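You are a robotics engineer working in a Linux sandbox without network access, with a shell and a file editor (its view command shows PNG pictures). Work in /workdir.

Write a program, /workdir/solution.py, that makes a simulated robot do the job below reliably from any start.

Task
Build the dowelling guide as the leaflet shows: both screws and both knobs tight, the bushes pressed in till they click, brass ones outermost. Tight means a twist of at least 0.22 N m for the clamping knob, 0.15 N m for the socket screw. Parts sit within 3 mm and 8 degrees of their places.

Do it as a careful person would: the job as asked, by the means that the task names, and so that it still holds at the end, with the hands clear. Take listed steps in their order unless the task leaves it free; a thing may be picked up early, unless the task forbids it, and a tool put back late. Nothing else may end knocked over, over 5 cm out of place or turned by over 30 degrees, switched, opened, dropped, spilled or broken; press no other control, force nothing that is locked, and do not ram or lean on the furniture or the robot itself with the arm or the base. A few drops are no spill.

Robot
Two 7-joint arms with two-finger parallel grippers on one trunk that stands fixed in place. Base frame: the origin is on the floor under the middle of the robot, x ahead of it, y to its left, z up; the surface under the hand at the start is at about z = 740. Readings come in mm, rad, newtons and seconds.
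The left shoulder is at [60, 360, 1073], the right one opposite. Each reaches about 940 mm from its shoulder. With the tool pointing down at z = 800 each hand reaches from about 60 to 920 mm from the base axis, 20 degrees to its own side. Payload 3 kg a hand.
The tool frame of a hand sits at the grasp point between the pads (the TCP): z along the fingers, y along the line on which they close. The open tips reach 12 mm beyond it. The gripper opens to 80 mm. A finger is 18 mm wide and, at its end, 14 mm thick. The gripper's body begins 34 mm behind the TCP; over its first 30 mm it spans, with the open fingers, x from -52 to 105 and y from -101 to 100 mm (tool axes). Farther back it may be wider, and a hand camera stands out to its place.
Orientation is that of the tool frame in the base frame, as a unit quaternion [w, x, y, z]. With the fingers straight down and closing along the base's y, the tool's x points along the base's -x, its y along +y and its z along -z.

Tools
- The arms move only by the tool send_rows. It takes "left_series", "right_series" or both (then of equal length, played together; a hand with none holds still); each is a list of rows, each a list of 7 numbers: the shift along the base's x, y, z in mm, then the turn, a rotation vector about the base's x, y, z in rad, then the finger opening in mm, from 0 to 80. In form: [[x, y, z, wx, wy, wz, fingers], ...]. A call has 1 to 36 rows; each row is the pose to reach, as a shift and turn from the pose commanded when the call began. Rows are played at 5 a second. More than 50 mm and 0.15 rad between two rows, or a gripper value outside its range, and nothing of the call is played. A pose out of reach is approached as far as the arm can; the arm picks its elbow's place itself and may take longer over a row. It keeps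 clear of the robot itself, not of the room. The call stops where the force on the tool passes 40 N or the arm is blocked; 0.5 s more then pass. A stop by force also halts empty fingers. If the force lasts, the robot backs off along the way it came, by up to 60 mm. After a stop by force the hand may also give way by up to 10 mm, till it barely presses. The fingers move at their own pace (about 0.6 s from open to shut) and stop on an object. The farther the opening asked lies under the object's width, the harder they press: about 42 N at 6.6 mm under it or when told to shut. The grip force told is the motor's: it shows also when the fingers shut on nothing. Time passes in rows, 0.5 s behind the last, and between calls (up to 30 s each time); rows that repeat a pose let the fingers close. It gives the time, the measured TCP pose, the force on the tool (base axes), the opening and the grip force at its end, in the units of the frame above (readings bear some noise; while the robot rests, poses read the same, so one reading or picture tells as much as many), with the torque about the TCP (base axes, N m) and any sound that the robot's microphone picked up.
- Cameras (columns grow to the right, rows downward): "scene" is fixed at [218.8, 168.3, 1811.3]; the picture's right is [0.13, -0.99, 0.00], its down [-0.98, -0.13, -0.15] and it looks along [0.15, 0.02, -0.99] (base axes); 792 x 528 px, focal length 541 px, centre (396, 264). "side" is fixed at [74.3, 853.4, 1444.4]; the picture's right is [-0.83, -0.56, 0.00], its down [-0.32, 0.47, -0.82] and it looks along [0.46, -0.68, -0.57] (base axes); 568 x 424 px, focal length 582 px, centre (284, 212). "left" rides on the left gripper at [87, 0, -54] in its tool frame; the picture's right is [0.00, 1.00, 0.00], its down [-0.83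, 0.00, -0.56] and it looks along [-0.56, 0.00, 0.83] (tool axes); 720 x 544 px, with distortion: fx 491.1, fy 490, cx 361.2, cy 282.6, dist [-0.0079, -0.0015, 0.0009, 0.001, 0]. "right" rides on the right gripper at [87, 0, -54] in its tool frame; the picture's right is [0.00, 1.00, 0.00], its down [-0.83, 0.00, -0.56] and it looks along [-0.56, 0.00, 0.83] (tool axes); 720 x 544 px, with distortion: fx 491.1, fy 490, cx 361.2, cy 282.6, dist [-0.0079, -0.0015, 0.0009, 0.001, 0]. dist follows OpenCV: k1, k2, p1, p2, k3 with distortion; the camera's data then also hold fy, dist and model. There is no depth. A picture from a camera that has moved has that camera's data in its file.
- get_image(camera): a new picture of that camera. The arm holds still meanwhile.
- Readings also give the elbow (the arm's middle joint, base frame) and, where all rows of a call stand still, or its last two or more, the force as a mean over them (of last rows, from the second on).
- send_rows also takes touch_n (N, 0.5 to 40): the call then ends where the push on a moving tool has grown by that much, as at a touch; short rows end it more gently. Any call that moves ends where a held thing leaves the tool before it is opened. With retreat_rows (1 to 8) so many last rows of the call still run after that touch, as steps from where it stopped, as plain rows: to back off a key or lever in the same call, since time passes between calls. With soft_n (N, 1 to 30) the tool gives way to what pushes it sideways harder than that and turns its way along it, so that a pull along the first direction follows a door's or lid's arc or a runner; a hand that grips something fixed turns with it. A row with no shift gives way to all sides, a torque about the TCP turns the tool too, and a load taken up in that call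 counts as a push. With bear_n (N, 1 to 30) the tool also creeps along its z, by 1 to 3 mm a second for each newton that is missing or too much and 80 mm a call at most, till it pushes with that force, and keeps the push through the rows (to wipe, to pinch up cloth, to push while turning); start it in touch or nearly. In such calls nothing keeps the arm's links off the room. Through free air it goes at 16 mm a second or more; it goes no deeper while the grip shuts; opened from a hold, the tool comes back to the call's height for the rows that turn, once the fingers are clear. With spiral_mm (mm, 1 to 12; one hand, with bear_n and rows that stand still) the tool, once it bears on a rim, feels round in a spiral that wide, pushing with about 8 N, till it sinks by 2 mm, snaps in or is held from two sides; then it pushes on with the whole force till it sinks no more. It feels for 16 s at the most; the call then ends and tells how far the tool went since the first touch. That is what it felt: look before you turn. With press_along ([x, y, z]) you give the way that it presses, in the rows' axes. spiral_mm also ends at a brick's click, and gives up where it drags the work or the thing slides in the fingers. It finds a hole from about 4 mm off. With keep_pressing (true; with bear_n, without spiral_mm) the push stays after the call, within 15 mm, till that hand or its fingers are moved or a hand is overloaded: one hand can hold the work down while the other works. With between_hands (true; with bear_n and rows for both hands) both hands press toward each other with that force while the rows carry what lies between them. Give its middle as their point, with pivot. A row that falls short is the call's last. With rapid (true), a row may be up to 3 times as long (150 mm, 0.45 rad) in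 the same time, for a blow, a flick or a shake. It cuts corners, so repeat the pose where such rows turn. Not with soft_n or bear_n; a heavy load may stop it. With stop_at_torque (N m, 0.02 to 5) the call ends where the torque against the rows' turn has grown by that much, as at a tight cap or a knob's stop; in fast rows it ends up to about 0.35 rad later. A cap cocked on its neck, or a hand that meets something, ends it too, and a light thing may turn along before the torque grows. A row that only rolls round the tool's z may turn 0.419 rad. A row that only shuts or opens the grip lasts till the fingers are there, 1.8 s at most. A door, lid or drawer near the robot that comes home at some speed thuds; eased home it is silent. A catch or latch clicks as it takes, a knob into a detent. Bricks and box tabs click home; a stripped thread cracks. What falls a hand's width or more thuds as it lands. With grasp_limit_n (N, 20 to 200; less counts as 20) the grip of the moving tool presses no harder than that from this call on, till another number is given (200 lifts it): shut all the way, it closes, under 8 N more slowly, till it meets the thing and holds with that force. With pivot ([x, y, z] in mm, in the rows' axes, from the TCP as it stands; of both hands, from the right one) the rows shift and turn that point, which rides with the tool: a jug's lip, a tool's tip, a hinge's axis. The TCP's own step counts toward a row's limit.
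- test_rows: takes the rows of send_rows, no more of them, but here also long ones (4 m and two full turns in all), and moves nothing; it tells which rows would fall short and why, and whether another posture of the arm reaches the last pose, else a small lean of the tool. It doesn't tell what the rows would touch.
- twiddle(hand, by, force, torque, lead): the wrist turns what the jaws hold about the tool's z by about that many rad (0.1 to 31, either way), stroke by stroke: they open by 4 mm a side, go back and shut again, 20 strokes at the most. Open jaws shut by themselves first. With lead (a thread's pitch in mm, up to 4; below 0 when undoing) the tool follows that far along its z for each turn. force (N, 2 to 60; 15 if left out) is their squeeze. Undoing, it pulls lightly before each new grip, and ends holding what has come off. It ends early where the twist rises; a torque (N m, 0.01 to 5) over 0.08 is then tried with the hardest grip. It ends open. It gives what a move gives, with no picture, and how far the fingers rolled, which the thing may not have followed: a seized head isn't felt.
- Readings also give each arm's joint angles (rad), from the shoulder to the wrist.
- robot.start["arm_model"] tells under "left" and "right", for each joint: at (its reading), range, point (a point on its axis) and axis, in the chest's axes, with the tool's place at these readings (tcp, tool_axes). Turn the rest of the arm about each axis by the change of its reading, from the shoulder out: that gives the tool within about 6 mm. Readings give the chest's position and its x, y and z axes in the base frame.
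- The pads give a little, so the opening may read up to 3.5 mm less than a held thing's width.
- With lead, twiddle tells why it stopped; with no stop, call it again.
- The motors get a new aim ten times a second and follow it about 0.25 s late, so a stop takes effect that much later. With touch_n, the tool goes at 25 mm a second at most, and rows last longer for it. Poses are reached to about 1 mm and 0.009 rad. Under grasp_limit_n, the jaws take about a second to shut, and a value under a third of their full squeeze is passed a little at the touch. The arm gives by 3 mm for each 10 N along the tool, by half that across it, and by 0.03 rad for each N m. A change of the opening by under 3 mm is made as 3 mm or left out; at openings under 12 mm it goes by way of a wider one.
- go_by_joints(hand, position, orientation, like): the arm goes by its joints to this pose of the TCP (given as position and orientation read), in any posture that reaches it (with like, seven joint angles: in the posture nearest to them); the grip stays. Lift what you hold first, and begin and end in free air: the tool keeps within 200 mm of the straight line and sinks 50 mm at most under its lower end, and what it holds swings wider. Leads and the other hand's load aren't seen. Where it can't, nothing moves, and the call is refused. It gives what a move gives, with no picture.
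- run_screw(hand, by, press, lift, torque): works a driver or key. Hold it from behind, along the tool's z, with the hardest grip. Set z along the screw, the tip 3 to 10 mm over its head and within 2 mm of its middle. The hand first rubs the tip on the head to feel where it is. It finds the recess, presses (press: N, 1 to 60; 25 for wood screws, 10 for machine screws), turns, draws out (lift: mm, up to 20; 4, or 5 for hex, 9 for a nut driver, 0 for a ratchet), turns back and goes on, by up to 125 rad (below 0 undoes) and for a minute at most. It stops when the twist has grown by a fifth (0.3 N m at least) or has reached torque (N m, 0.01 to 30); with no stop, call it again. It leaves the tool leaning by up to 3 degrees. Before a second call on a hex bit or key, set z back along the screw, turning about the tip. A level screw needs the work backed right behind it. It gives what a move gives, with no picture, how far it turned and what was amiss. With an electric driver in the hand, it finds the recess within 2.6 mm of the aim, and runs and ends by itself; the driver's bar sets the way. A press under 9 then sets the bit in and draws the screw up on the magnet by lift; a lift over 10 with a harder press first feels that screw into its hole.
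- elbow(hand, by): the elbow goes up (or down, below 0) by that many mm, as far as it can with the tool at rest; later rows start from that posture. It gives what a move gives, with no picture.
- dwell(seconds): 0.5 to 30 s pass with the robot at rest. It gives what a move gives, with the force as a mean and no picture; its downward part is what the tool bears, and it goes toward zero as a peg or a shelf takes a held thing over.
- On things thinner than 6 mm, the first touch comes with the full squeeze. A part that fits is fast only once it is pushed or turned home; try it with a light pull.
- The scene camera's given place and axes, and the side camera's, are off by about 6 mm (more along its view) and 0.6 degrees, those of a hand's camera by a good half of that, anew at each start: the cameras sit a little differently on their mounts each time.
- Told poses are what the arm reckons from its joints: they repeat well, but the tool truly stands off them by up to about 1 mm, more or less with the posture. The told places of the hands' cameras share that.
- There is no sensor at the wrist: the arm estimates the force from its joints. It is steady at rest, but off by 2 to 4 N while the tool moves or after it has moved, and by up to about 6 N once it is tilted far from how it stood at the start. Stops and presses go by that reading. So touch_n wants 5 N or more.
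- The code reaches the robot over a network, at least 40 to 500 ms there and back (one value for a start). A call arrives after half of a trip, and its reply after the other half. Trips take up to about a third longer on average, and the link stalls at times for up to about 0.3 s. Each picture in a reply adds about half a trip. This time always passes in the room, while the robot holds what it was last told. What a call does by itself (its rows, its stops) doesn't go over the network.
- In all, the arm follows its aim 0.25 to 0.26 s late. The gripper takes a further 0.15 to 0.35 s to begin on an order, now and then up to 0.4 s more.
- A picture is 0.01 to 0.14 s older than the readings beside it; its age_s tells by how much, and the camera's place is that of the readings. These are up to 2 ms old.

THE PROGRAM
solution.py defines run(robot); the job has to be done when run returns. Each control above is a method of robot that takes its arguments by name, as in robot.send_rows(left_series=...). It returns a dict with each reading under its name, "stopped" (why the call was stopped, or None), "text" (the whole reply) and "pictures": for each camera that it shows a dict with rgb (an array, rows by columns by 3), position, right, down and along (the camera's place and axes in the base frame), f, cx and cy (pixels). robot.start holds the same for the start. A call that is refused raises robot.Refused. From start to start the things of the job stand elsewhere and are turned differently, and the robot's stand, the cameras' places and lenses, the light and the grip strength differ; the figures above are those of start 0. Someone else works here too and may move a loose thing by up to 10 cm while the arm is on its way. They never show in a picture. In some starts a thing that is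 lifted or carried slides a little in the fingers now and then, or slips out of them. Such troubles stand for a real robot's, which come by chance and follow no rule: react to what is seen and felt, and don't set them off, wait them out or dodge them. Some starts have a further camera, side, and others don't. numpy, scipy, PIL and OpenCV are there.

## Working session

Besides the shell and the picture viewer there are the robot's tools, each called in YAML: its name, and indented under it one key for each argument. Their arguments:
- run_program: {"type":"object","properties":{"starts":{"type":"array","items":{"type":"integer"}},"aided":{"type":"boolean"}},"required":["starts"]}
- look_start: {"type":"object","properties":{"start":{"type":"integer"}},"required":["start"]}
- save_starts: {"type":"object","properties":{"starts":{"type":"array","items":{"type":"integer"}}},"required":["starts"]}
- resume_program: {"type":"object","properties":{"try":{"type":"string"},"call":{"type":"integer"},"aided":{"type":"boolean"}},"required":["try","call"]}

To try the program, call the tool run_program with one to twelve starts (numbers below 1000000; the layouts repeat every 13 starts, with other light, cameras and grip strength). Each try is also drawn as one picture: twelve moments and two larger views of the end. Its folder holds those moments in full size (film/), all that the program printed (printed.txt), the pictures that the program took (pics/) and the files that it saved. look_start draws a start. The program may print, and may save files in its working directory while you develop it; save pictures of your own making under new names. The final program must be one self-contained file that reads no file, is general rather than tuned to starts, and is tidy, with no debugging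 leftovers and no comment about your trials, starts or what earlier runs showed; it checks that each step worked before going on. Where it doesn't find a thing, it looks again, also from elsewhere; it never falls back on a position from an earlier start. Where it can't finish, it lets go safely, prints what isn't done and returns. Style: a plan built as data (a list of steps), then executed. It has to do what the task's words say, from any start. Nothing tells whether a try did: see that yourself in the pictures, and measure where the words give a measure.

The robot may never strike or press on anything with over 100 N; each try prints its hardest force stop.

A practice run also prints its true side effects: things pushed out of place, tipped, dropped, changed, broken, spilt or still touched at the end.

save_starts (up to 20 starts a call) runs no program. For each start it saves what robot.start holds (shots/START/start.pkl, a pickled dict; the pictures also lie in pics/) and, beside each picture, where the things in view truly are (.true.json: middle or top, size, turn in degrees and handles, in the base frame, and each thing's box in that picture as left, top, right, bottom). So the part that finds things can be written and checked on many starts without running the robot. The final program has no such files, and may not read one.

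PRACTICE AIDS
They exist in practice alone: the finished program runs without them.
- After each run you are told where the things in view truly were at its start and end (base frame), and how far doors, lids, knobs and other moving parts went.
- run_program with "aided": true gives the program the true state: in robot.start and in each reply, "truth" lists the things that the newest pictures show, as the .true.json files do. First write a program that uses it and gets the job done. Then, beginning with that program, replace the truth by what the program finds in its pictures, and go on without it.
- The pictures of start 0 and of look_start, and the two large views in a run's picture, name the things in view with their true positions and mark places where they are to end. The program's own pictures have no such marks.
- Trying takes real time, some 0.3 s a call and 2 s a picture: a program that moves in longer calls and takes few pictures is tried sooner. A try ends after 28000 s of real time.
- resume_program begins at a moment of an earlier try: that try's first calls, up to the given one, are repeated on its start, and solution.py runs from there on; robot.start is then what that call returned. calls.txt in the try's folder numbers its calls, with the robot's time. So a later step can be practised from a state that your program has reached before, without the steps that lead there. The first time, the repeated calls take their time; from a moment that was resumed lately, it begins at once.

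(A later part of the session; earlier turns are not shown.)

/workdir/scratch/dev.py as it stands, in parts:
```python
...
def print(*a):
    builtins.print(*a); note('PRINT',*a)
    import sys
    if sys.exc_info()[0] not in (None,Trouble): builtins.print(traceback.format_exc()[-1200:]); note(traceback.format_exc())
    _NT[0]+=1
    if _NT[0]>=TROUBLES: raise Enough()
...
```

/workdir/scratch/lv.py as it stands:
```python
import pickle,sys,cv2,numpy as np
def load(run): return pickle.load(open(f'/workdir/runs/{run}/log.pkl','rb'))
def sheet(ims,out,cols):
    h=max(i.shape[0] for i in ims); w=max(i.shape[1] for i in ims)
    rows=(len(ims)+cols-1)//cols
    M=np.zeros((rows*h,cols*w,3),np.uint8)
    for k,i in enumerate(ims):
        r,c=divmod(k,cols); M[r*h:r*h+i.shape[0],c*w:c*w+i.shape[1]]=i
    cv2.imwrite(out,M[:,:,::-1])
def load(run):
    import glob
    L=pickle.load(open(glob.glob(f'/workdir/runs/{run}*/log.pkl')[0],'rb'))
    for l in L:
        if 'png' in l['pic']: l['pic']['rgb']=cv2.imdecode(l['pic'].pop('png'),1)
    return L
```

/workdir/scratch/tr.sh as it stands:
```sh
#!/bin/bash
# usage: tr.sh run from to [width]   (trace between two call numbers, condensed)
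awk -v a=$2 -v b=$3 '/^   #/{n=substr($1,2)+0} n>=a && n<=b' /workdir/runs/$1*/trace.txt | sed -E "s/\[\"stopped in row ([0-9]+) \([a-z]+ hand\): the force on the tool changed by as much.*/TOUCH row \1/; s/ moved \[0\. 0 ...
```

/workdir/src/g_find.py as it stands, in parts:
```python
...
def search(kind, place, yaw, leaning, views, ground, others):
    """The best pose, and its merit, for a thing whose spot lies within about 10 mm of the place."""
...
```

```bash
cd /workdir && grep -h -i "screw" runs/037_start117/trace.txt | grep -i -E "turned|twist|recess" | cut -c1-600 | head; echo; grep -n "run_screw" scratch/dev.py; sed -n 1,80p scratch/dev.py | cut -c1-200
```

```text
# ---- development helpers
import pickle, time, traceback, builtins
np.set_printoptions(suppress=True, linewidth=200, precision=1)
cv2.setNumThreads(1)
_F=open('trace.txt','w')
def note(*a):
    builtins.print(*a,file=_F); _F.flush()
class Enough(BaseException): pass
TROUBLES=5; LIMIT=2400; _NT=[0]
def print(*a):
    builtins.print(*a); note('PRINT',*a)
    import sys
    if sys.exc_info()[0] not in (None,Trouble): builtins.print(traceback.format_exc()[-1200:]); note(traceback.format_exc())
    _NT[0]+=1
    if _NT[0]>=TROUBLES: raise Enough()
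NAMES={'work board':'board','base':'guide base','stand':'stand','washer rest':'rest','guide plate':'blue','stop bar':'stop bar','hex key':'hex key','knob':'knob','socket screw':'socket screw','washer'
class Spy:
    def __init__(s, robot):
        s.t0=time.time(); s.r=robot; s.start=robot.start; s.Refused=robot.Refused; s.st=dict(robot.start); s.truth=robot.start.get('truth'); s.n=0; s.cell=None; s.tag=''; s.pics=open('log.pkl','wb'); 
    def __getattr__(s,name):
        f=getattr(s.r,name)
        def g(**kw):
            if time.time()-s.t0>LIMIT: raise Enough()
            r=f(**kw); s.n+=1
            if r.get('truth') is not None: s.truth=r['truth']
            if name=='get_image':
                pic=dict(r['pictures'][kw['camera']]); pic['png']=cv2.imencode('.jpg',pic.pop('rgb'),[1,97,cv2.IMWRITE_JPEG_SAMPLING_FACTOR,cv2.IMWRITE_JPEG_SAMPLING_FACTOR_444])[1]
                h=s.cell.hands[kw['camera']=='right']
                fr=[x.name for x in traceback.extract_stack()[-4:-3]]
                pickle.dump(dict(n=s.n,tag=fr[0],cam=kw['camera'],pic=pic,truth=r.get('truth'),cal=(h.mount,h.bias,h.white),world=dump(s.cell),st={k:v for k,v in s.st.items() if k not in('pictures','t
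                note(f'   #{s.n} pic {s.np} {kw["camera"]} {fr[0]}'); s.np+=1
                return r
            if name=='test_rows':
                if 'fall short' in r['text']: note(f"   #{s.n} test",r['text'][:200])
                return r
            extra=[l[:260] for l in r['text'].split('\n') if not l.startswith(('t:','left_','right_','chest','stops so far','left joints','right joints'))]
            s.st.update(r)
            hs=[kw['hand']] if 'hand' in kw else [h for h in('left','right') if h+'_series' in kw] or ['left','right']
            o={k:(round(v,2) if isinstance(v,float) else v) for k,v in kw.items() if not k.endswith('_series') and k not in('hand','position','orientation','like') and v!=200}
            for h in hs[:1]:
                note(f"   #{s.n} {r['t']} {name[:4]} {h[0]} {len(kw.get(h+'_series',[]))} {o or ''} p{r[h+'_position']} F{r[h+'_force']} T{r[h+'_torque'][2]} w{r[h+'_grip_width']}",extra or '')
            return r
        return g
    def err(s,th):
        c=[t for t in s.truth or [] if NAMES[th.kind.name] in t['name']]
        if not c: return ''
        t=min(c,key=lambda t:np.linalg.norm(t['centre']-th.middle)); return f"err{th.middle-t['centre']} yaw {t['yaw']} tilt {t['tilt']}"
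def dump(cell):
    return [(t.kind.name,t.pose.p,t.pose.R,t.seated,[h.name for h in cell.hands if h.load is t]) for t in cell.world.things]
def say(th): return f"{th.kind.name} {th.middle} yaw {th.pose.yaw:.1f} tilt {th.pose.tilt:.1f} {SPY.err(th)}"
_merit=merit; MERITS=[]
def merit(*a):
    m=_merit(*a); MERITS.append(round(float(m),2)); return m
def _wrap(name,tell):
    f=getattr(Cell,name)
    def g(self,*a,**k):
        t=time.process_time(); n=len(MERITS); pre=a[0].middle if a and isinstance(a[0],Thing) else None
        try: r=f(self,*a,**k)
        except Trouble: note(name,'RAISED',MERITS[n:][-6:]); raise
        note(name,tell(self,r,*a),'' if pre is None else f'moved {a[0].middle-pre}',MERITS[n:][-6:] or '',f'cpu {time.process_time()-t:.1f}'); return r
    setattr(Cell,name,g)
def _mv(m): return f"cost {m.cost:.1f} {m.hand.name} p{m.tool.p} lean {180-m.tool.tilt:.0f} yaw {m.hand.yaw(m.tool):.0f} held{m.held.p} psi {180-m.held.tilt:.0f} w {m.width} o {m.opening}" if m.tool e
_wrap('refit',lambda c,r,th,*a:f'{r} {say(th)}')
_wrap('inspect',lambda c,r,th,*a:f'{r} {say(th)}')
_wrap('refit_load',lambda c,r,h,*v:f'{say(h.load)} grasp {h.grasp(h.load.shape.middle)} rot {angle(h.grasp.axis,-Z):.1f}')
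_wrap('plan_pick',lambda c,r,*a:_mv(r))
_wrap('plan_put',lambda c,r,*a:_mv(r))
_wrap('hand_over',lambda c,r,g,t:_mv(t))
_wrap('set_aside',lambda c,r,*a:'')
_wrap('plan_drag',lambda c,r,*a:r and f'{r[0].name} {r[1].p} lean {180-r[1].tilt:.0f} shift {r[2]}')
_wrap('calibrate',lambda c,r:[(h.mount[:3],np.degrees(h.mount[3:]),h.bias,h.white.round(2).tolist()) for h in c.hands])
_wrap('survey',lambda c,r,*a:'\n      '.join(['']+[say(t) for t in c.world.things]))
_tl=thread_left
def thread_left(cell,hand,seat):
    n=len(MERITS)
    try: r=_tl(cell,hand,seat)
    except Trouble: note('thread_left RAISED',MERITS[n:][-6:]); raise
    note(f'thread_left {r:.2f}',say(occupant(cell,seat)),MERITS[n:][-4:]); return r
```

```bash
cd /workdir && for r in runs/03[2-7]_start*; do grep -h " run_ " $r/trace.txt | sed -E "s/.*T(-?[0-9.]+) w[0-9.]+ /T\1 /" | python3 -c "
import sys,re
o=[]
for l in sys.stdin:
    t=re.search(r'turned: (-?[0-9.]+)',l); 
    k='G' if 'twist has grown' in l else 'N' if 'no recess' in l else '?'
    o.append(k+(t.group(1) if t else ''))
print('$r'[5:],' '.join(o))"; done; grep -h " run_ " runs/037_start117/trace.txt | cut -c1-700
```

```text
032_start78 G3.473 G0.087 G0.332 G0.07
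032_start79 G0.873 G0.0 G1.169 G0.07
032_start80 G0.332 G0.087 G0.628 G0.07
032_start81 
032_start82 G0.349 G0.07 G0.367 G0.087
032_start83 G0.332 G0.087 G0.349 N0.0 G0.332 G0.07
032_start84 G0.314 G0.838 G0.087 G0.349 G0.087
032_start85 G1.902 G0.087 G0.349 G0.087
033_start86 G0.314 G0.332
033_start87 G0.349 G0.332
033_start88 
033_start89 G0.332 G0.332
033_start90 G0.349 G0.332
033_start91 G0.349 G0.332
033_start93 G0.628 G0.593
033_start94 G0.367 G0.332
034_start100 
034_start95 
034_start96 
034_start97 
034_start98 
034_start99 
035_start101 
035_start102 
035_start103 
035_start104 
035_start105 
035_start106 
036_start102 
036_start107 
036_start108 
036_start109 
037_start110 G0.087 G0.087 G0.332
037_start111 G0.367 G0.349
037_start112 G0.349 G0.349
037_start113 G0.332 G0.349
037_start114 G0.349 G0.611
037_start115 G0.349 G0.087 G0.087
037_start116 G0.087 G0.087 G0.332
037_start117 G0.087 G0.087 G0.07 N0.0 G0.07
   #267 511.8 run_ r 0 {'by': 12, 'press': 10, 'lift': 5, 'torque': 0.45} p[507.7, 66.4, 899.9] F[0.4, -1.8, 1.8] T-0.03 w16.0 ['turned: 0.087', 'stopped: the twist has grown']
   #276 531.0 run_ r 0 {'by': 12, 'press': 10, 'lift': 5, 'torque': 0.45} p[505.7, 66.0, 900.0] F[0.5, -1.6, 2.2] T0.03 w16.0 ['turned: 0.087', 'stopped: the twist has grown']
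   #285 600.6 run_ r 0 {'by': 12, 'press': 10, 'lift': 5, 'torque': 0.45} p[505.6, 157.5, 900.0] F[1.0, -1.2, 2.6] T0.02 w16.0 ['turned: 0.07', 'stopped: the twist has grown']
   #294 671.9 run_ r 0 {'by': 12, 'press': 10, 'lift': 5, 'torque': 0.45} p[507.6, 159.3, 901.7] F[-0.6, 1.8, -2.6] T-0.18 w16.0 ['turned: 0.0', 'stopped: the bit has found no recess']
   #303 690.1 run_ r 0 {'by': 12, 'press': 10, 'lift': 5, 'torque': 0.45} p[507.6, 160.7, 899.7] F[0.7, -1.2, 0.7] T0.04 w16.0 ['turned: 0.07', 'stopped: the twist has grown']
```

```bash
cd /workdir && ls runs/037_start110 | head -60 | tr '\n' ' '; echo; grep -h " run_ " runs/0[12]*_start*/trace.txt | wc -l; for r in runs/0[012]*_start* runs/03[01]_start*; do [ -f $r/trace.txt ] && grep -q " run_ " $r/trace.txt && grep -h " run_ " $r/trace.txt | python3 -c "
import sys,re
o=[]
for l in sys.stdin:
    t=re.search(r'turned: (-?[0-9.]+)',l); q=re.search(r\"torque': ([0-9.]+)\",l)
    k='G' if 'twist has grown' in l else 'N' if 'no recess' in l else '?'
    o.append(k+(t.group(1) if t else ''))
print('$r'[5:],q.group(1) if q else '',' '.join(o))"; done | tail -50
```

```text
calls.txt film film.png log.pkl pics printed.txt solution.py state1.pkl state10.pkl state11.pkl state12.pkl state13.pkl state14.pkl state15.pkl state16.pkl state17.pkl state18.pkl state19.pkl state2.pkl state20.pkl state21.pkl state22.pkl state3.pkl state4.pkl state5.pkl state6.pkl state7.pkl state8.pkl state9.pkl trace.txt 
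64
023_start28 0.45 ?9.669 ?6.144 ?6.091 G0.087 ?4.747 ?2.461 N0.0 N0.0
023_start35 0.45 ?1.92 ?6.493 G9.041 N0.0 N0.0 ?4.032 N0.0 N0.0
023_start37 0.45 ?9.844 N0.0 ?3.508 ?9.495 N0.0
023_start38 0.45 N0.0 N0.0 N0.0 N0.0 N0.0 N0.0 N0.0
026_start39 0.45 G0.593 G0.349
026_start41 0.45 G0.349 G0.349
026_start42 0.45 N0.0 G0.349 G0.332
026_start44 0.45 G0.628 G0.349
026_start47 0.45 G0.314 G0.349
026_start48 0.45 G0.332 N0.0 G0.349
026_start50 0.45 G0.349 G0.367
026_start51 0.45 G0.349 G0.332
029_start53 0.45 N0.0 G0.332 N0.0 G0.349
029_start55 0.45 G0.349 G0.873
029_start56 0.45 G0.332 G0.087
029_start57 0.45 G0.349 G0.349
029_start58 0.45 G1.728 G0.332
029_start59 0.45 G0.332 G0.367
029_start61 0.45 G2.758 G0.297
029_start62 0.45 G0.349 G0.593
031_start66 0.45 G0.332 G0.349
031_start68 0.45 N2.793 G0.087 G1.728
031_start69 0.45 G3.054 G0.332
031_start70 0.45 G0.838 G0.349
031_start71 0.45 G1.396 G0.349
031_start74 0.45 G0.349 G0.349
031_start75 0.45 G0.087 N0.332 G0.855
031_start77 0.45 G0.332 G0.349
```

```bash
cd /workdir && scratch/tr.sh 037_start117 258 306 230
```

```text
   #258 483.7 r 1  p[583.1, -73.5, 857.8] F[-0.7, -1.4, 1.6] T0.03 w16.0 
   #259 485.8 r 7  p[582.4, -73.0, 907.8] F[0.3, -1.6, 0.6] T0.0 w16.0 
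   #260 pic 60 right pick
refit_load hex key [582.4 -73.1 858.6] yaw -179.8 tilt 0.6 err[ 0.4  1.9 -1.4] yaw -90.0 tilt 1 grasp [-0.2 -0.7 49.3] rot 0.5  [1.3]
plan_put cost 1.3 right p[505.   67.6 907.3] lean 0 yaw 89 held[  0.8   0.6 105.3] psi 0 w 17 o 29
plan_put cost 1.3 right p[505.   67.6 907.3] lean 0 yaw 89 held[  0.8   0.6 105.3] psi 0 w 17 o 29
   #262 488.8 r 9  p[505.6, 68.3, 958.2] F[0.6, -0.4, 1.0] T0.04 w16.0 
   #263 pic 61 right aim_at
refit_load hex key [506.2  68.1 908.9] yaw 179.7 tilt 0.1 err[ 0.2  1.1 -1.1] yaw -91.0 tilt 0 grasp [-0.2 -0.9 49.4] rot 0.4  [1.29]
refit True base [479.  114.4 788. ] yaw -0.7 tilt 0.0 err[-0.   0.4 -0. ] yaw -91.0 tilt 0 moved [ 0.2 -0.  -0. ] [1.07]
refit True stop bar [506.7 113.9 784. ] yaw 179.4 tilt 0.0 err[-0.3 -0.1 -0. ] yaw -91.0 tilt 0 moved [ 0.1 -0.4 -0. ] [1.34]
   #264 491.1 r 6  p[505.6, 67.8, 912.1] F[0.0, -0.6, 1.1] T-0.14 w16.0 
   #265 pic 62 right aim_at
refit_load hex key [506.   67.6 862.8] yaw 179.1 tilt 0.2 err[-0.   1.6 -1.2] yaw -91.0 tilt 0 grasp [-0.2 -0.8 49.4] rot 0.5  [1.3]
refit True base [479.  114.6 788. ] yaw -0.8 tilt 0.0 err[-0.   0.6 -0. ] yaw -91.0 tilt 0 moved [-0.   0.2 -0. ] [1.06]
refit True stop bar [506.6 114.  784. ] yaw 179.5 tilt 0.0 err[-0.4 -0.  -0. ] yaw -91.0 tilt 0 moved [-0.  -0.1 -0. ] [1.32]
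   #266 492.5 r 2  p[505.6, 67.8, 912.0] F[0.2, -0.9, 0.9] T-0.15 w16.0 
   #267 511.8 run_ r 0 {'by': 12, 'press': 10, 'lift': 5, 'torque': 0.45} p[507.7, 66.4, 899.9] F[0.4, -1.8, 1.8] T-0.03 w16.0 ['turned: 0.087', 'stopped: the twist has grown']
   #268 513.6 r 6  p[507.3, 66.5, 925.0] F[0.5, -2.0, 0.7] T0.04 w16.0 
   #269 pic 63 right thread_left
refit True base [478.8 114.3 788. ] yaw -0.8 tilt 0.0 err[-0.2  0.3 -0. ] yaw -91.0 tilt 0 moved [-0.2 -0.3 -0. ] [1.03]
refit True stop bar [506.5 113.7 784. ] yaw 179.3 tilt 0.0 err[-0.5 -0.3 -0. ] yaw -91.0 tilt 0 moved [ 0.1  0.  -0. ] [1.23]
thread_left -0.33 screw [506.   67.6 784.7] yaw -43.1 tilt 0.0 err[-1.  -0.4 -0.3] yaw -78.0 tilt 0 [1.25, 1.24, 1.24, 0.65]
plan_put cost 1.3 right p[505.   67.  907.4] lean 1 yaw 89 held[  0.9   0.7 105.4] psi 1 w 17 o 29
plan_put cost 1.3 right p[505.   67.  907.4] lean 1 yaw 89 held[  0.9   0.7 105.4] psi 1 w 17 o 29
   #271 516.4 r 7  p[506.1, 68.4, 957.8] F[0.7, -1.7, 0.9] T0.18 w16.0 
   #272 pic 64 right aim_at
refit_load hex key [506.4  68.3 908.5] yaw 178.9 tilt 0.1 err[-0.6  1.3 -1.5] yaw -91.0 tilt 0 grasp [-0.2 -0.6 49.4] rot 0.6  [1.31]
refit True base [478.9 114.5 788. ] yaw -0.8 tilt 0.0 err[-0.1  0.5 -0. ] yaw -91.0 tilt 0 moved [ 0.1  0.2 -0. ] [1.04]
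refit True stop bar [506.7 113.8 784. ] yaw 179.3 tilt 0.0 err[-0.3 -0.2 -0. ] yaw -91.0 tilt 0 moved [ 0. -0. -0.] [1.36]
   #273 518.8 r 7  p[505.4, 67.6, 912.4] F[0.1, -1.9, 2.3] T-0.03 w16.0 
   #274 pic 65 right aim_at
refit_load hex key [506.   67.6 863.1] yaw 179.5 tilt 0.2 err[ 0.   1.6 -1.9] yaw -91.0 tilt 0 grasp [-0.3 -0.8 49.4] rot 0.6  [1.29]
refit True base [479.1 114.5 788. ] yaw -0.8 tilt 0.0 err[ 0.1  0.5 -0. ] yaw -91.0 tilt 0 moved [ 0.2  0.1 -0. ] [1.07]
refit True stop bar [506.9 113.9 784. ] yaw 179.4 tilt 0.0 err[-0.1 -0.1 -0. ] yaw -91.0 tilt 0 moved [-0. -0. -0.] [1.33]
   #275 520.1 r 1  p[505.4, 67.6, 912.6] F[0.2, -1.9, 2.3] T-0.02 w16.0 
   #276 531.0 run_ r 0 {'by': 12, 'press': 10, 'lift': 5, 'torque': 0.45} p[505.7, 66.0, 900.0] F[0.5, -1.6, 2.2] T0.03 w16.0 ['turned: 0.087', 'stopped: the twist has grown']
   #277 532.8 r 6  p[505.7, 66.0, 925.1] F[1.4, -1.6, 0.6] T-0.04 w16.0 
   #278 pic 66 right thread_left
refit True base [478.6 114.3 788. ] yaw -0.8 tilt 0.0 err[-0.4  0.3 -0. ] yaw -91.0 tilt 0 moved [-0.5 -0.2 -0. ] [1.06]
refit True stop bar [506.5 113.7 784. ] yaw 179.3 tilt 0.0 err[-0.5 -0.3 -0. ] yaw -91.0 tilt 0 moved [ 0.1 -0.  -0. ] [1.12]
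thread_left -0.21 screw [505.9  67.6 784.8] yaw -42.4 tilt 0.0 err[-1.1 -0.4 -0.2] yaw -84.0 tilt 0 [1.21, 1.2, 1.21, 0.67]
STEP 7 tighten a screw call 278 t 532.8 real 810
plan_put cost 2.7 right p[505.9 158.9 907.3] lean 1 yaw 89 held[  1.1   0.7 105.3] psi 1 w 17 o 29
plan_put cost 2.7 right p[505.9 158.9 907.3] lean 1 yaw 89 held[  1.1   0.7 105.3] psi 1 w 17 o 29
   #280 535.8 r 8  p[506.7, 159.9, 957.7] F[-0.2, -0.5, 1.5] T0.18 w16.0 
   #281 pic 67 right aim_at
refit_load hex key [507.  159.8 908.6] yaw 179.0 tilt 0.1 err[ 0.   1.8 -1.4] yaw -91.0 tilt 0 grasp [-0.2 -0.4 49.2] rot 0.7  [1.19]
refit True base [479.  113.9 788. ] yaw -0.8 tilt 0.0 err[-0.  -0.1 -0. ] yaw -91.0 tilt 0 moved [ 0.3 -0.4 -0. ] [1.06]
refit True stop bar [506.8 113.6 784. ] yaw 179.3 tilt 0.0 err[-0.2 -0.4 -0. ] yaw -91.0 tilt 0 moved [ 0.   0.4 -0. ] [1.42]
   #282 538.2 r 7  p[506.5, 160.0, 912.7] F[0.8, -1.2, 0.7] T-0.03 w16.0 
   #283 pic 68 right aim_at
refit_load hex key [506.8 159.9 862.9] yaw 179.5 tilt 0.3 err[-0.2  1.9 -2.1] yaw -91.0 tilt 0 grasp [-0.1 -0.5 49.9] rot 0.9  [1.28]
refit True base [478.7 113.5 788. ] yaw -0.9 tilt 0.0 err[-0.3 -0.5 -0. ] yaw -91.0 tilt 0 moved [-0.3 -0.4 -0. ] [1.05]
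refit True stop bar [506.5 113.3 784. ] yaw 179.3 tilt 0.0 err[-0.5 -0.7 -0. ] yaw -91.0 tilt 0 moved [ 0.   0.1 -0. ] [1.26]
   #284 539.6 r 2  p[507.3, 158.4, 912.7] F[0.9, -1.0, 0.6] T-0.01 w16.0 
   #285 600.6 run_ r 0 {'by': 12, 'press': 10, 'lift': 5, 'torque': 0.45} p[505.6, 157.5, 900.0] F[1.0, -1.2, 2.6] T0.02 w16.0 ['turned: 0.07', 'stopped: the twist has grown']
   #286 602.4 r 6  p[505.8, 157.4, 925.0] F[-0.1, -1.5, 0.9] T-0.01 w16.0 
   #287 pic 69 right thread_left
refit True base [478.8 114.1 788. ] yaw -0.9 tilt 0.0 err[-1.2  0.1 -0. ] yaw -91.0 tilt 0 moved [ 0.1  0.6 -0. ] [1.06]
refit True stop bar [506.6 113.9 784. ] yaw 179.3 tilt 0.0 err[-0.4 -0.1 -0. ] yaw -91.0 tilt 0 moved [-0.   0.1  0. ] [1.17]
thread_left 0.00 screw [507.3 159.9 785. ] yaw -48.9 tilt 0.0 err[-0.7 -0.1 -0. ] yaw -67.0 tilt 0 [1.16, 1.15, 1.15, 0.51]
plan_put cost 2.8 right p[506.4 159.  907.9] lean 1 yaw 89 held[  0.7   0.9 105.9] psi 1 w 17 o 29
plan_put cost 2.8 right p[506.4 159.  907.9] lean 1 yaw 89 held[  0.7   0.9 105.9] psi 1 w 17 o 29
   #289 605.0 r 6  p[507.0, 160.4, 958.8] F[1.0, -1.3, 1.1] T0.15 w16.0 
   #290 pic 70 right aim_at
refit_load hex key [507.7 160.5 909.1] yaw 179.3 tilt 0.4 err[-0.3  1.5 -1.9] yaw -91.0 tilt 0 grasp [-0.1 -0.5 49.8] rot 1.2  [1.23]
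refit True base [479.  113.9 788. ] yaw -0.9 tilt 0.0 err[-1.  -0.1 -0. ] yaw -91.0 tilt 0 moved [ 0.2 -0.1 -0. ] [1.17]
refit True stop bar [506.8 113.7 784. ] yaw 179.4 tilt 0.0 err[-0.2 -0.3 -0. ] yaw -91.0 tilt 0 moved [-0.  -0.1 -0. ] [1.42]
   #291 607.4 r 7  p[507.0, 159.3, 912.6] F[0.6, -0.8, 0.3] T-0.03 w16.0 
   #292 pic 71 right aim_at
refit_load hex key [507.3 159.6 863. ] yaw 179.3 tilt 0.3 err[-0.7  1.6 -2. ] yaw -91.0 tilt 0 grasp [-0.1 -0.7 49.7] rot 1.3  [1.32]
refit True base [479. 114. 788.] yaw -0.9 tilt 0.0 err[-1.  0. -0.] yaw -91.0 tilt 0 moved [ 0.   0.1 -0. ] [1.12]
refit True stop bar [506.9 113.7 784. ] yaw 179.3 tilt 0.0 err[-0.1 -0.3 -0. ] yaw -91.0 tilt 0 moved [-0.  -0.1 -0. ] [1.32]
   #293 608.9 r 2  p[506.8, 158.4, 912.6] F[0.1, -1.3, 1.0] T-0.02 w16.0 
   #294 671.9 run_ r 0 {'by': 12, 'press': 10, 'lift': 5, 'torque': 0.45} p[507.6, 159.3, 901.7] F[-0.6, 1.8, -2.6] T-0.18 w16.0 ['turned: 0.0', 'stopped: the bit has found no recess']
   #295 673.8 r 6  p[507.3, 158.6, 928.4] F[0.8, -0.8, 0.5] T0.05 w16.0 
   #296 pic 72 right thread_left
refit True base [471.5 121.4 788. ] yaw -12.3 tilt 0.0 err[-0.5 -0.6 -0. ] yaw -102.0 tilt 0 moved [-7.6  7.4 -0. ] [0.54, 1.09]
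refit True stop bar [498.7 115.8 784. ] yaw 167.9 tilt 0.0 err[-0.3 -0.2 -0. ] yaw -102.0 tilt 0 moved [ 0.   0.2 -0. ] [1.36]
thread_left -0.24 screw [508.5 160.7 784.7] yaw -58.9 tilt 0.0 err[-0.5 -0.3 -0.3] yaw -73.0 tilt 0 [1.14, 1.14, 1.14, 0.62]
plan_put cost 2.9 right p[507.2 159.8 907.7] lean 1 yaw 78 held[  0.9   1.2 105.7] psi 1 w 17 o 29
plan_put cost 2.9 right p[507.2 159.8 907.7] lean 1 yaw 78 held[  0.9   1.2 105.7] psi 1 w 17 o 29
   #298 676.3 r 5  p[508.5, 160.6, 958.4] F[0.5, -0.2, 0.7] T0.12 w16.0 
   #299 pic 73 right aim_at
refit_load hex key [508.9 160.8 908.7] yaw 167.6 tilt 0.5 err[-0.1  1.8 -2.3] yaw -102.0 tilt 0 grasp [ 0.  -0.6 49.8] rot 1.7  [1.19]
refit True base [471.6 121.5 788. ] yaw -12.4 tilt 0.0 err[-0.4 -0.5 -0. ] yaw -102.0 tilt 0 moved [ 0.1  0.1 -0. ] [1.19]
refit True stop bar [498.8 115.7 784. ] yaw 167.9 tilt 0.0 err[-0.2 -0.3 -0. ] yaw -102.0 tilt 0 moved [-0.  -0.1 -0. ] [1.42]
   #300 678.7 r 7  p[507.4, 160.3, 912.9] F[-0.2, -1.6, 1.0] T-0.11 w16.0 
   #301 pic 74 right aim_at
refit_load hex key [508.  160.7 863. ] yaw 167.9 tilt 0.3 err[ 0.   2.7 -2. ] yaw -102.0 tilt 0 grasp [ 0.1 -0.4 50. ] rot 1.8  [1.29]
refit True base [471.5 121.7 788. ] yaw -12.3 tilt 0.0 err[-0.5 -0.3 -0. ] yaw -102.0 tilt 0 moved [-0.1  0.2 -0. ] [1.04]
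refit True stop bar [498.6 115.8 784. ] yaw 167.9 tilt 0.0 err[-0.4 -0.2 -0. ] yaw -102.0 tilt 0 moved [-0.  -0.1 -0. ] [1.38]
   #302 679.9 r 1  p[507.4, 160.3, 912.9] F[-0.1, -1.6, 0.9] T-0.11 w16.0 
   #303 690.1 run_ r 0 {'by': 12, 'press': 10, 'lift': 5, 'torque': 0.45} p[507.6, 160.7, 899.7] F[0.7, -1.2, 0.7] T0.04 w16.0 ['turned: 0.07', 'stopped: the twist has grown']
   #304 692.0 r 6  p[507.6, 160.2, 924.8] F[0.3, -0.7, 1.4] T-0.08 w16.0 
   #305 pic 75 right thread_left
refit True base [471.3 121.5 788. ] yaw -12.4 tilt 0.0 err[-0.7 -0.5 -0. ] yaw -102.0 tilt 0 moved [-0.2 -0.2 -0. ] [1.13]
refit True stop bar [498.5 115.7 784. ] yaw 167.8 tilt 0.0 err[-0.5 -0.3 -0. ] yaw -102.0 tilt 0 moved [0.  0.1 0. ] [1.26]
thread_left 0.02 screw [508.3 160.6 785. ] yaw -58.9 tilt 0.0 err[-0.7 -0.4  0. ] yaw -86.0 tilt 0 [1.2, 1.2, 1.2, 1.2]
STEP 8 put the hex key back in its stand call 305 t 692.0 real 1159
plan_put cost 1.2 right p[579.8 -75.8 861. ] lean 2 yaw 91 held[  0.6   1.5 106. ] psi 2 w 17 o 29
plan_put cost 1.2 right p[579.8 -75.8 861. ] lean 2 yaw 91 held[  0.6   1.5 106. ] psi 2 w 17 o 29
```

```bash
cd /workdir && for r in runs/037_start11[0-7] runs/032_start8[34] runs/031_start75; do echo $r; awk '/^STEP/{n=$2} n>=3 && n<=7' $r/trace.txt | grep -E "^STEP [3567]|^thread_left| run_ " | python3 -c "
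import sys,re
o=[];pt=None
for l in sys.stdin:
    if l.startswith('STEP'): o.append('|S'+l.split()[1])
    elif l.startswith('thread_left'):
        m=re.search(r'\] yaw (-?[0-9.]+) tilt \d+ ',l); o.append(l.split()[1]+'@'+(m.group(1) if m else '?'))
    else:
        t=re.search(r'turned: (-?[0-9.]+)',l); k='G' if 'twist has grown' in l else 'N' if 'no recess' in l else '?'
        o.append(k+t.group(1))
print('  ',' '.join(o))"; done
```

```text
runs/037_start110
   |S3 6.45@75.0 -0.03@-124.0 |S5 5.80@-136.0 -0.17@46.0 |S6 G0.087 0.47@-141.0 G0.087 0.53@-147.0 |S7 G0.332 0.15@24.0
runs/037_start111
   |S3 5.06@119.0 -0.05@-27.0 |S5 5.53@-32.0 0.07@150.0 |S6 G0.367 -0.38@-84.0 |S7 G0.349 -0.09@126.0
runs/037_start112
   |S3 5.38@29.0 -0.12@-145.0 |S5 5.25@75.0 0.13@-101.0 |S6 G0.349 0.35@-170.0 |S7 G0.349 0.66@-129.0
runs/037_start113
   |S3 5.26@-122.0 0.09@64.0 |S5 6.07@90.0 -0.57@-87.0 |S6 G0.332 0.67@35.0 |S7 G0.349 1.13@-111.0
runs/037_start114
   |S3 5.47@-8.0 -0.41@176.0 |S5 5.64@87.0 0.28@-91.0 |S6 G0.349 -0.26@148.0 |S7 G0.611 -0.46@-117.0
runs/037_start115
   |S3 5.38@92.0 0.14@-83.0 |S5 5.55@122.0 -0.44@-56.0 |S6 G0.349 -0.40@-110.0 |S7 G0.087 -0.01@-83.0 G0.087 0.18@-88.0
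runs/037_start116
   |S3 5.71@62.0 -0.22@-116.0 |S5 5.67@60.0 0.04@-117.0 |S6 G0.087 -0.47@-140.0 G0.087 -0.45@-149.0 |S7 G0.332 0.20@-146.0
runs/037_start117
   |S3 5.63@123.0 -0.02@-55.0 |S5 5.68@135.0 0.32@-43.0 |S6 G0.087 -0.33@-78.0 G0.087 -0.21@-84.0 |S7 G0.07 0.00@-67.0 N0.0 -0.24@-73.0 G0.07 0.02@-86.0
runs/032_start83
   |S3 5.51@72.0 0.12@-105.0 |S5 5.51@-30.0 0.26@153.0 |S6 G0.332 0.27@-130.0 G0.087 -0.55@-139.0 |S7 G0.349 0.41@128.0 N0.0 RAISED@? G0.332 0.27@104.0 G0.07 -0.16@94.0
runs/032_start84
   |S3 4.78@147.0 0.16@59.0 |S5 5.59@152.0 0.04@-24.0 |S6 G0.314 0.06@-57.0 G0.838 0.56@-66.0 G0.087 0.86@-70.0 |S7 G0.349 0.10@-49.0 G0.087 0.11@-56.0
runs/031_start75
   |S3 5.93@-6.0 -0.30@175.0 |S5 5.43@148.0 0.11@76.0 |S6 G0.087 -0.30@154.0 |S7 N0.332 0.05@-48.0 G0.855 -0.44@-62.0
```

```bash
cd /workdir && grep -n -E "^STEP 1[4-9]|^thread_left|^PRINT" runs/037_start113/trace.txt | tail -30 | cut -c1-200; grep -n -B4 "thread_left RAISED" runs/037_start113/trace.txt | grep -E "refit|pic" | cut -c1-200 | head -12; cat scratch/v2.py | head -60 | cut -c1-220
```

```text
209:thread_left 0.09 socket screw [610.1 -82.  785.1] yaw -28.5 tilt 0.0 err[ 0.1 -0.   0.1] yaw 64.0 tilt 0 [1.05, 1.05, 0.39, 0.39]
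274:thread_left 6.07 socket screw [609.2   9.8 791.1] yaw 16.7 tilt 0.0 err[ 0.2 -0.2  0.1] yaw 90.0 tilt 0 [0.53, 0.52, 1.11, 1.11]
312:thread_left -0.57 socket screw [608.8   9.6 784.4] yaw -174.6 tilt 0.0 err[-0.2 -0.4 -0.6] yaw -87.0 tilt 0 [0.98, 0.99, 0.34, 0.34]
344:thread_left 0.67 socket screw [607.6 -82.9 785.7] yaw -28.8 tilt 0.0 err[ 0.6 -0.9  0.7] yaw 35.0 tilt 0 [1.19, 1.18, 1.19, 1.18]
364:thread_left 1.13 socket screw [608.9   9.1 786.1] yaw -176.0 tilt 0.0 err[-0.1 -0.9  1.1] yaw -111.0 tilt 0 [1.14, 1.15, 1.16, 1.14]
529:STEP 14 set a knob on its stud call 384 t 641.5 real 1075
558:STEP 15 tighten a knob call 403 t 663.5 real 1104
562:thread_left 6.61 knob [562.3  51.8 831.6] yaw -1.8 tilt 0.0 err[ 0.3  0.8 -0.4] yaw 179.0 tilt 0 [0.26, 0.76, 0.23, 0.28]
662:thread_left -0.35 knob [562.9  51.5 824.6] yaw -37.9 tilt 0.0 err[-0.1  0.5 -0.4] yaw 142.0 tilt 0 [0.31, 0.29, 0.28, 0.29]
663:STEP 16 set a knob on its stud call 504 t 819.3 real 1509
693:STEP 17 tighten a knob call 524 t 843.2 real 1540
698:thread_left RAISED [0.47, 0.25, 0.34, 0.47, 0.25, 0.23]
699:PRINT tighten a knob: the knob is not to be seen in its place
757:thread_left RAISED [0.45, 0.27, 0.34, 0.45, 0.24, 0.25]
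758:PRINT tighten a knob: the knob is not to be seen in its place
816:thread_left RAISED [0.47, 0.29, 0.4, 0.47, 0.23, 0.32]
817:PRINT tighten a knob: the knob is not to be seen in its place
875:thread_left RAISED [0.46, 0.28, 0.3, 0.47, 0.25, 0.24]
876:PRINT tighten a knob: the knob is not to be seen in its place
934:thread_left RAISED [0.48, 0.28, 0.34, 0.47, 0.22, 0.27]
935:PRINT tighten a knob: the knob is not to be seen in its place
993:thread_left RAISED [0.46, 0.25, 0.28, 0.46, 0.26, 0.26]
994:PRINT tighten a knob: the knob is not to be seen in its place
1052:thread_left RAISED [0.47, 0.31, 0.34, 0.47, 0.25, 0.23]
1053:PRINT tighten a knob: the knob is not to be seen in its place
1111:thread_left RAISED [0.43, 0.3, 0.3, 0.43, 0.26, 0.26]
1112:PRINT tighten a knob: the knob is not to be seen in its place
1113:STEP 18 put down what the hands hold call 802 t 1196.3 real 1850
1114:STEP 19 take the hands away call 802 t 1196.3 real 1850
1116:PRINT Not done: tighten a knob; press a brass bush in; press a steel bush in; press a steel bush in; press a brass bush in; take the hands away
696-   #529 pic 107 right thread_left
697-refit True base [581.5 -34.8 788. ] yaw -1.2 tilt 0.0 err[ 0.5  0.2 -0. ] yaw -91.0 tilt 0 moved [ 0.4 -0.5  0. ] [0.93] cpu 0.1
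755-   #568 pic 124 right thread_left
756-refit True base [581.5 -34.8 788. ] yaw -1.2 tilt 0.0 err[ 0.5  0.2 -0. ] yaw -91.0 tilt 0 moved [0. 0. 0.] [0.94] cpu 0.1
814-   #607 pic 141 right thread_left
815-refit True base [581.5 -34.6 788. ] yaw -1.2 tilt 0.0 err[ 0.5  0.4 -0. ] yaw -91.0 tilt 0 moved [0.  0.2 0. ] [0.94] cpu 0.1
873-   #646 pic 158 right thread_left
874-refit True base [581.3 -34.6 788. ] yaw -1.2 tilt 0.0 err[ 0.3  0.4 -0. ] yaw -91.0 tilt 0 moved [-0.2 -0.   0. ] [0.95] cpu 0.1
932-   #685 pic 175 right thread_left
933-refit True base [581.3 -34.4 788. ] yaw -1.2 tilt 0.0 err[ 0.3  0.6 -0. ] yaw -91.0 tilt 0 moved [-0.1  0.2  0. ] [0.91] cpu 0.1
991-   #724 pic 192 right thread_left
992-refit True base [581.2 -34.6 788. ] yaw -1.2 tilt 0.0 err[ 0.2  0.4 -0. ] yaw -91.0 tilt 0 moved [-0.  -0.2  0. ] [0.91] cpu 0.1
import sys,glob,time,pickle; sys.path.insert(0,'/workdir/scratch')
from lv import sheet
import cv2; cv2.setNumThreads(1)
for f in sorted(glob.glob('/workdir/src/[a-z]_*.py')): exec(compile(open(f).read(),f,'exec'))
from types import SimpleNamespace as NS
np.set_printoptions(suppress=True,linewidth=200,precision=2)
KN={k.name:k for k in KINDS}
NAMES={'work board':'board','base':'guide base','stand':'stand','washer rest':'rest','guide plate':'blue','stop bar':'stop bar','hex key':'hex key','knob':'knob','socket screw':'socket screw','washer':'wide washer','bras
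def draw(v,shape,pose,s=3,pad=15,size=None,others=()):
    P,uv,_=outline(shape,pose,v,others)
    if len(P)<2: return np.zeros((10,10,3),np.uint8)
    lo=np.maximum(uv.min(0).astype(int)-pad,0); hi=np.minimum(uv.max(0).astype(int)+pad,(v.width,v.height))
    if (hi<=lo+2).any(): return np.zeros((10,10,3),np.uint8)
    if size: s=size/max(hi-lo)
    im=cv2.resize(v.rgb[lo[1]:hi[1],lo[0]:hi[0]],None,fx=s,fy=s,interpolation=cv2.INTER_CUBIC)
    for q in ((uv-lo+0.5)*s-0.5): cv2.circle(im,(int(round(q[0]*16)),int(round(q[1]*16))),10,(0,255,0),-1,cv2.LINE_AA,4)
    return im
def rundir(run): return (glob.glob(f'/workdir/runs/{run}') or glob.glob(f'/workdir/runs/{run}*'))[0]
def load(run):
    f=open(rundir(run)+'/log.pkl','rb'); L=[]
    while True:
        try: L.append(pickle.load(f))
        except Exception: return L
def mkview(l,cal=None):
    pic=dict(l['pic']); pic['rgb']=cv2.imdecode(pic.pop('png'),1); m,b,w=cal or l['cal']
    v=View(pic,NS(width=l['st'][l['cam']+'_grip_width'],mount=m,bias=b,white=w)); v.cam=l['cam']; v.tag=l['tag']; return v
def mkworld(dump,clutter=None):
    w=World(); w.things=[Thing(KN[n],Pose(p,R),s) for n,p,R,s,h in dump]
    if clutter is not None: w.clutter=clutter.astype(np.float32)
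    return w
def truths(L):
    T={}
    for l in L:
        for t in l['truth'] or []: T[(t['name'],tuple(np.round(np.array(t['centre'])/8)))]=t
    return list(T.values())
def err(th,T):
    c=[t for t in T if NAMES[th.kind.name] in t['name']]
    if not c: return ''
    t=min(c,key=lambda t:np.linalg.norm(t['centre']-th.middle)); return f"err{(th.middle-t['centre']).round(1)} yaw {t['yaw']} tilt {t['tilt']}"
def say(th,T=()): return f"{th.kind.name:13s} {th.middle.round(1)} yaw {th.pose.yaw:.1f} tilt {th.pose.tilt:.1f} {err(th,T)}"
def mkcell(run,k):
    S=pickle.load(open(f'{rundir(run)}/state{k}.pkl','rb')); st=pickle.load(open('/workdir/shots/0/start.pkl','rb'))
    cell=Cell(NS(start=st)); cell.world=mkworld(S['world'],S['clutter']); cell.centre=S['centre']; return cell
def save(name,ims,cols=4,size=None):
    h=max(i.shape[0] for i in ims); w=max(i.shape[1] for i in ims); rows=-(-len(ims)//cols)
    out=np.zeros((rows*h,cols*w,3),np.uint8)
    for k,i in enumerate(ims): out[k//cols*h:k//cols*h+i.shape[0],k%cols*w:k%cols*w+i.shape[1]]=i
    if size: out=cv2.resize(out,None,fx=size/out.shape[1],fy=size/out.shape[1],interpolation=cv2.INTER_AREA)
    cv2.imwrite(f'/workdir/scratch/{name}.png',out[...,::-1])
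def relimg(h):
    im=cv2.applyColorMap(np.clip((h-740)*3,0,255).astype(np.uint8),cv2.COLORMAP_TURBO)[...,::-1]
    return im[100:800,100:1200][::-1,::-1]
def pairsof(run,k):
    L=load(run); V=[mkview(l) for l in L if l['tag']=='photograph'][16*k:16*k+16]
    return L,list(zip(V[::2],V[1::2]))
```

```bash
cd /workdir && cat src/d_fit.py; sed -n 1,75p src/g_find.py
```

```text
# ---------------------------------------------------------------- fitting shapes to pictures

def shown(points, view, others):
    """Which points the view shows, past the other things."""
    keep = view.sees(points)
    for other in others:
        local = other.pose.inv()
        keep[keep] = ~other.shape.screens(local(points[keep]), local(view.pose.p))
    return keep


def outline(shape, pose, view, others=()):
    """The shape's edge points that the view shows: their places, pixels and normals in the picture."""
    points, tangents = shape.edges(pose.inv()(view.pose.p))
    points, tangents = pose(points), tangents @ pose.R.T
    pixels = view.project(points)
    ahead = view.project(points + tangents) - pixels
    keep = shown(points, view, others) & (np.linalg.norm(ahead, axis=1) * view.depth(points) > 0.25 * view.focal[0])
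    return points[keep], pixels[keep], unit(ahead[keep])[:, ::-1] * (1, -1)


def fit(shape, pose, views, slack, reaches=(4, 3, 2, 2), others=(), axes=np.eye(3), calibrate=False):
    """Draw the shape onto the pictures' edges. `slack` tells how far the pose may be off: mm along and degrees
    about the given axes. With `calibrate`, the mount of the views' camera is fitted as well."""
    start = pose
    stiffness = 1 / np.r_[slack[:3], np.radians(slack[3:]), [4] * 3, [0.01] * 3] ** 2
    for reach in reaches:
        middle = pose(shape.middle)
        rows, offsets, weights = [np.zeros((0, 12))], [[]], [[]]
        for view in views:
            points, pixels, normals = outline(shape, pose, view, others)
            if len(points) < 8:
                continue
            offset, contrast = view.edges_near(pixels, normals, reach)
            local = (points - view.pose.p) @ view.pose.R
            slope = normals * view.focal / local[:, 2:]
            slope = np.column_stack([slope, -(slope * local[:, :2]).sum(1) / local[:, 2]])
            pull = slope @ view.pose.R.T
            lever = np.cross(points - middle, pull)
            rows.append(np.hstack([pull @ axes, lever @ axes, -slope, -np.cross(local, slope)]))
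            offsets.append(offset)
            weights.append(np.minimum(contrast / 0.3, 1) ** 2 * min(1, 60 / len(points)))
        size = 12 if calibrate else 6
        rows, offsets, weights = np.vstack(rows)[:, :size], np.concatenate(offsets), np.concatenate(weights)
        moved = np.r_[(middle - start(shape.middle)) @ axes, rotvec(pose.R @ start.R.T) @ axes, views[0].mount]
        step = np.zeros(size)
        for scale in (reach, reach / 2, reach / 4, reach / 5):
            trusted = rows.T * weights / (1 + ((offsets - rows @ step) / scale) ** 2)
            step = np.linalg.solve(trusted @ rows + np.diag(stiffness[:size]),
                                   trusted @ offsets - (stiffness * moved)[:size])
        pose = pose.turned(rot(axes @ step[3:6]), middle).shifted(axes @ step[:3])
        if calibrate:
            for view in views:
                view.remount(moved[6:] + step[6:])
    return pose


def agreement(shape, pose, views, others=()):
    """The share of the shape's edges that the pictures bear out, from 0 to 1. Edges of all directions count alike."""
    marks, counts = np.zeros(4), np.full(4, 1e-3)
    for view in views:
        points, pixels, normals = outline(shape, pose, view, others)
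        if len(points) >= 8:
            tolerance = max(1.0, 0.25 * view.focal[0] / view.depth(points).mean())
            offset, contrast = view.edges_near(pixels, normals, 2 * tolerance)
            direction = np.round(np.arctan2(normals[:, 1], normals[:, 0]) * 4 / np.pi).astype(int) % 4
            marks += np.bincount(direction, np.minimum(contrast / 0.3, 1) * np.exp(-0.5 * (offset / tolerance) ** 2), 4)
            counts += np.bincount(direction, minlength=4)
    return float(np.average((marks / counts) ** 0.5, weights=np.minimum(counts, counts.sum() / 10)) ** 2)


# ---------------------------------------------------------------- finding things

SURE, LIKELY = 0.8, 0.65        # merits: to find a thing, to see a known one again
FAIR, DOUBTFUL = 0.45, 0.3      # to see it just where it was, to look closer


def merit(kind, pose, views, others):
    """How well edges and colour bear out that the thing is there: about 1 if it is."""
    points, matches = pose(kind.shape.sample), []
    for view in views:
        showing = ~kind.shape.hides(kind.shape.sample, pose.inv()(view.pose.p)) & shown(points, view, others)
        if showing.any():
            matches.extend(kind.paint.match(view.tints(points[showing])))
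    return agreement(kind.shape, pose, views, others) / kind.clarity * min(1, sum(matches) / (0.35 * len(matches) + 1))


def borne_out(thing, worth, pose, least):
    """Whether a find shows a known thing again. The merit `least` will do if it is just where it was."""
    return worth > max(least, LIKELY) or worth > least and np.linalg.norm(pose(thing.shape.middle) - thing.middle) < 2.5


def facing(views, point, most=4):
    """Some of the views that show the point, from directions as different as can be."""
    left = sorted((view for view in views if view.sees(point[None], 20)[0]), key=lambda view: view.depth(point))
    chosen = left[:1]
    while len(chosen) < min(most, len(left)):
        sights = [view.pose.p - point for view in chosen]
        chosen.append(max(left, key=lambda view: min(angle(view.pose.p - point, sight) for sight in sights)))
    return chosen


def attitudes(kind, yaw, leaning):
    """The ways that a thing may be turned, on level ground or leaning. A long one is known to lie at about the yaw."""
    step, leaning = min(15.0, 230 / kind.shape.radius), leaning and kind.steepest
    for tilt in np.arange(0, kind.steepest + 1, 15) if leaning else kind.tilts:
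        if kind.small:
            yaws = np.linspace(0, 360, 1 + int(360 / step * np.sin(np.radians(tilt))), endpoint=False)
            pitches, spins = [0], np.arange(0, kind.period or 1, step)
        else:
            yaws = [yaw + flip + off for flip in (0, 180) for off in np.arange(-5, 5.1, step)]
            pitches, spins = np.arange(-28, 29, 7) if leaning else [0], [0]
        for way, pitch, spin in product(yaws, pitches, spins):
            yield turn(Z, way) @ turn(X, pitch) @ turn(Y, tilt) @ turn(Z, spin)


def likeliest(finds):
    return max(finds, key=lambda find: find[0], default=(0.0, None))


def settle(kind, pose, views, ground, others):
    """Fit a thing to the views, flat on the ground if that does about as well. Tells the merit and the pose."""
    lean = 12 if kind.small else 2 if kind.grips else 0.01
    pose = fit(kind.shape, pose, views, (3, 3, 2 if kind.grips else 0.01, lean, lean, 10), (6, 4, 3, 2), others)
    worth = merit(kind, pose, views, others)
    if kind.grips and min(pose.tilt, 180 - pose.tilt) < 12 and worth > DOUBTFUL:
        flat = pose.turned(swing(pose.axis, Z * np.sign(pose.axis[2])), pose(kind.shape.middle))
        drop = ground.gap(flat(kind.shape.sample), 1)
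        if abs(drop) < 5:
            flat = fit(kind.shape, flat.shifted(-drop * Z), views, (2, 2, 0.01, 0.01, 0.01, 5), (5, 3, 2), others)
            if (flat_worth := merit(kind, flat, views, others)) > worth - 0.07:
                return flat_worth + 0.02, flat
    return worth, pose


def search(kind, place, yaw, leaning, views, ground, others):
    """The best pose, and its merit, for a thing whose spot lies within about 10 mm of the place."""
    shape = kind.shape
    views = facing(views, place)
    if len(views) < 2:
        return 0.0, None
    ticks = np.linspace(-1, 1, 7) * (max(25, shape.radius) if kind.grips else 25)
    around = ground.at(place + lattice(ticks, ticks, [0]))
    if kind.small:
```

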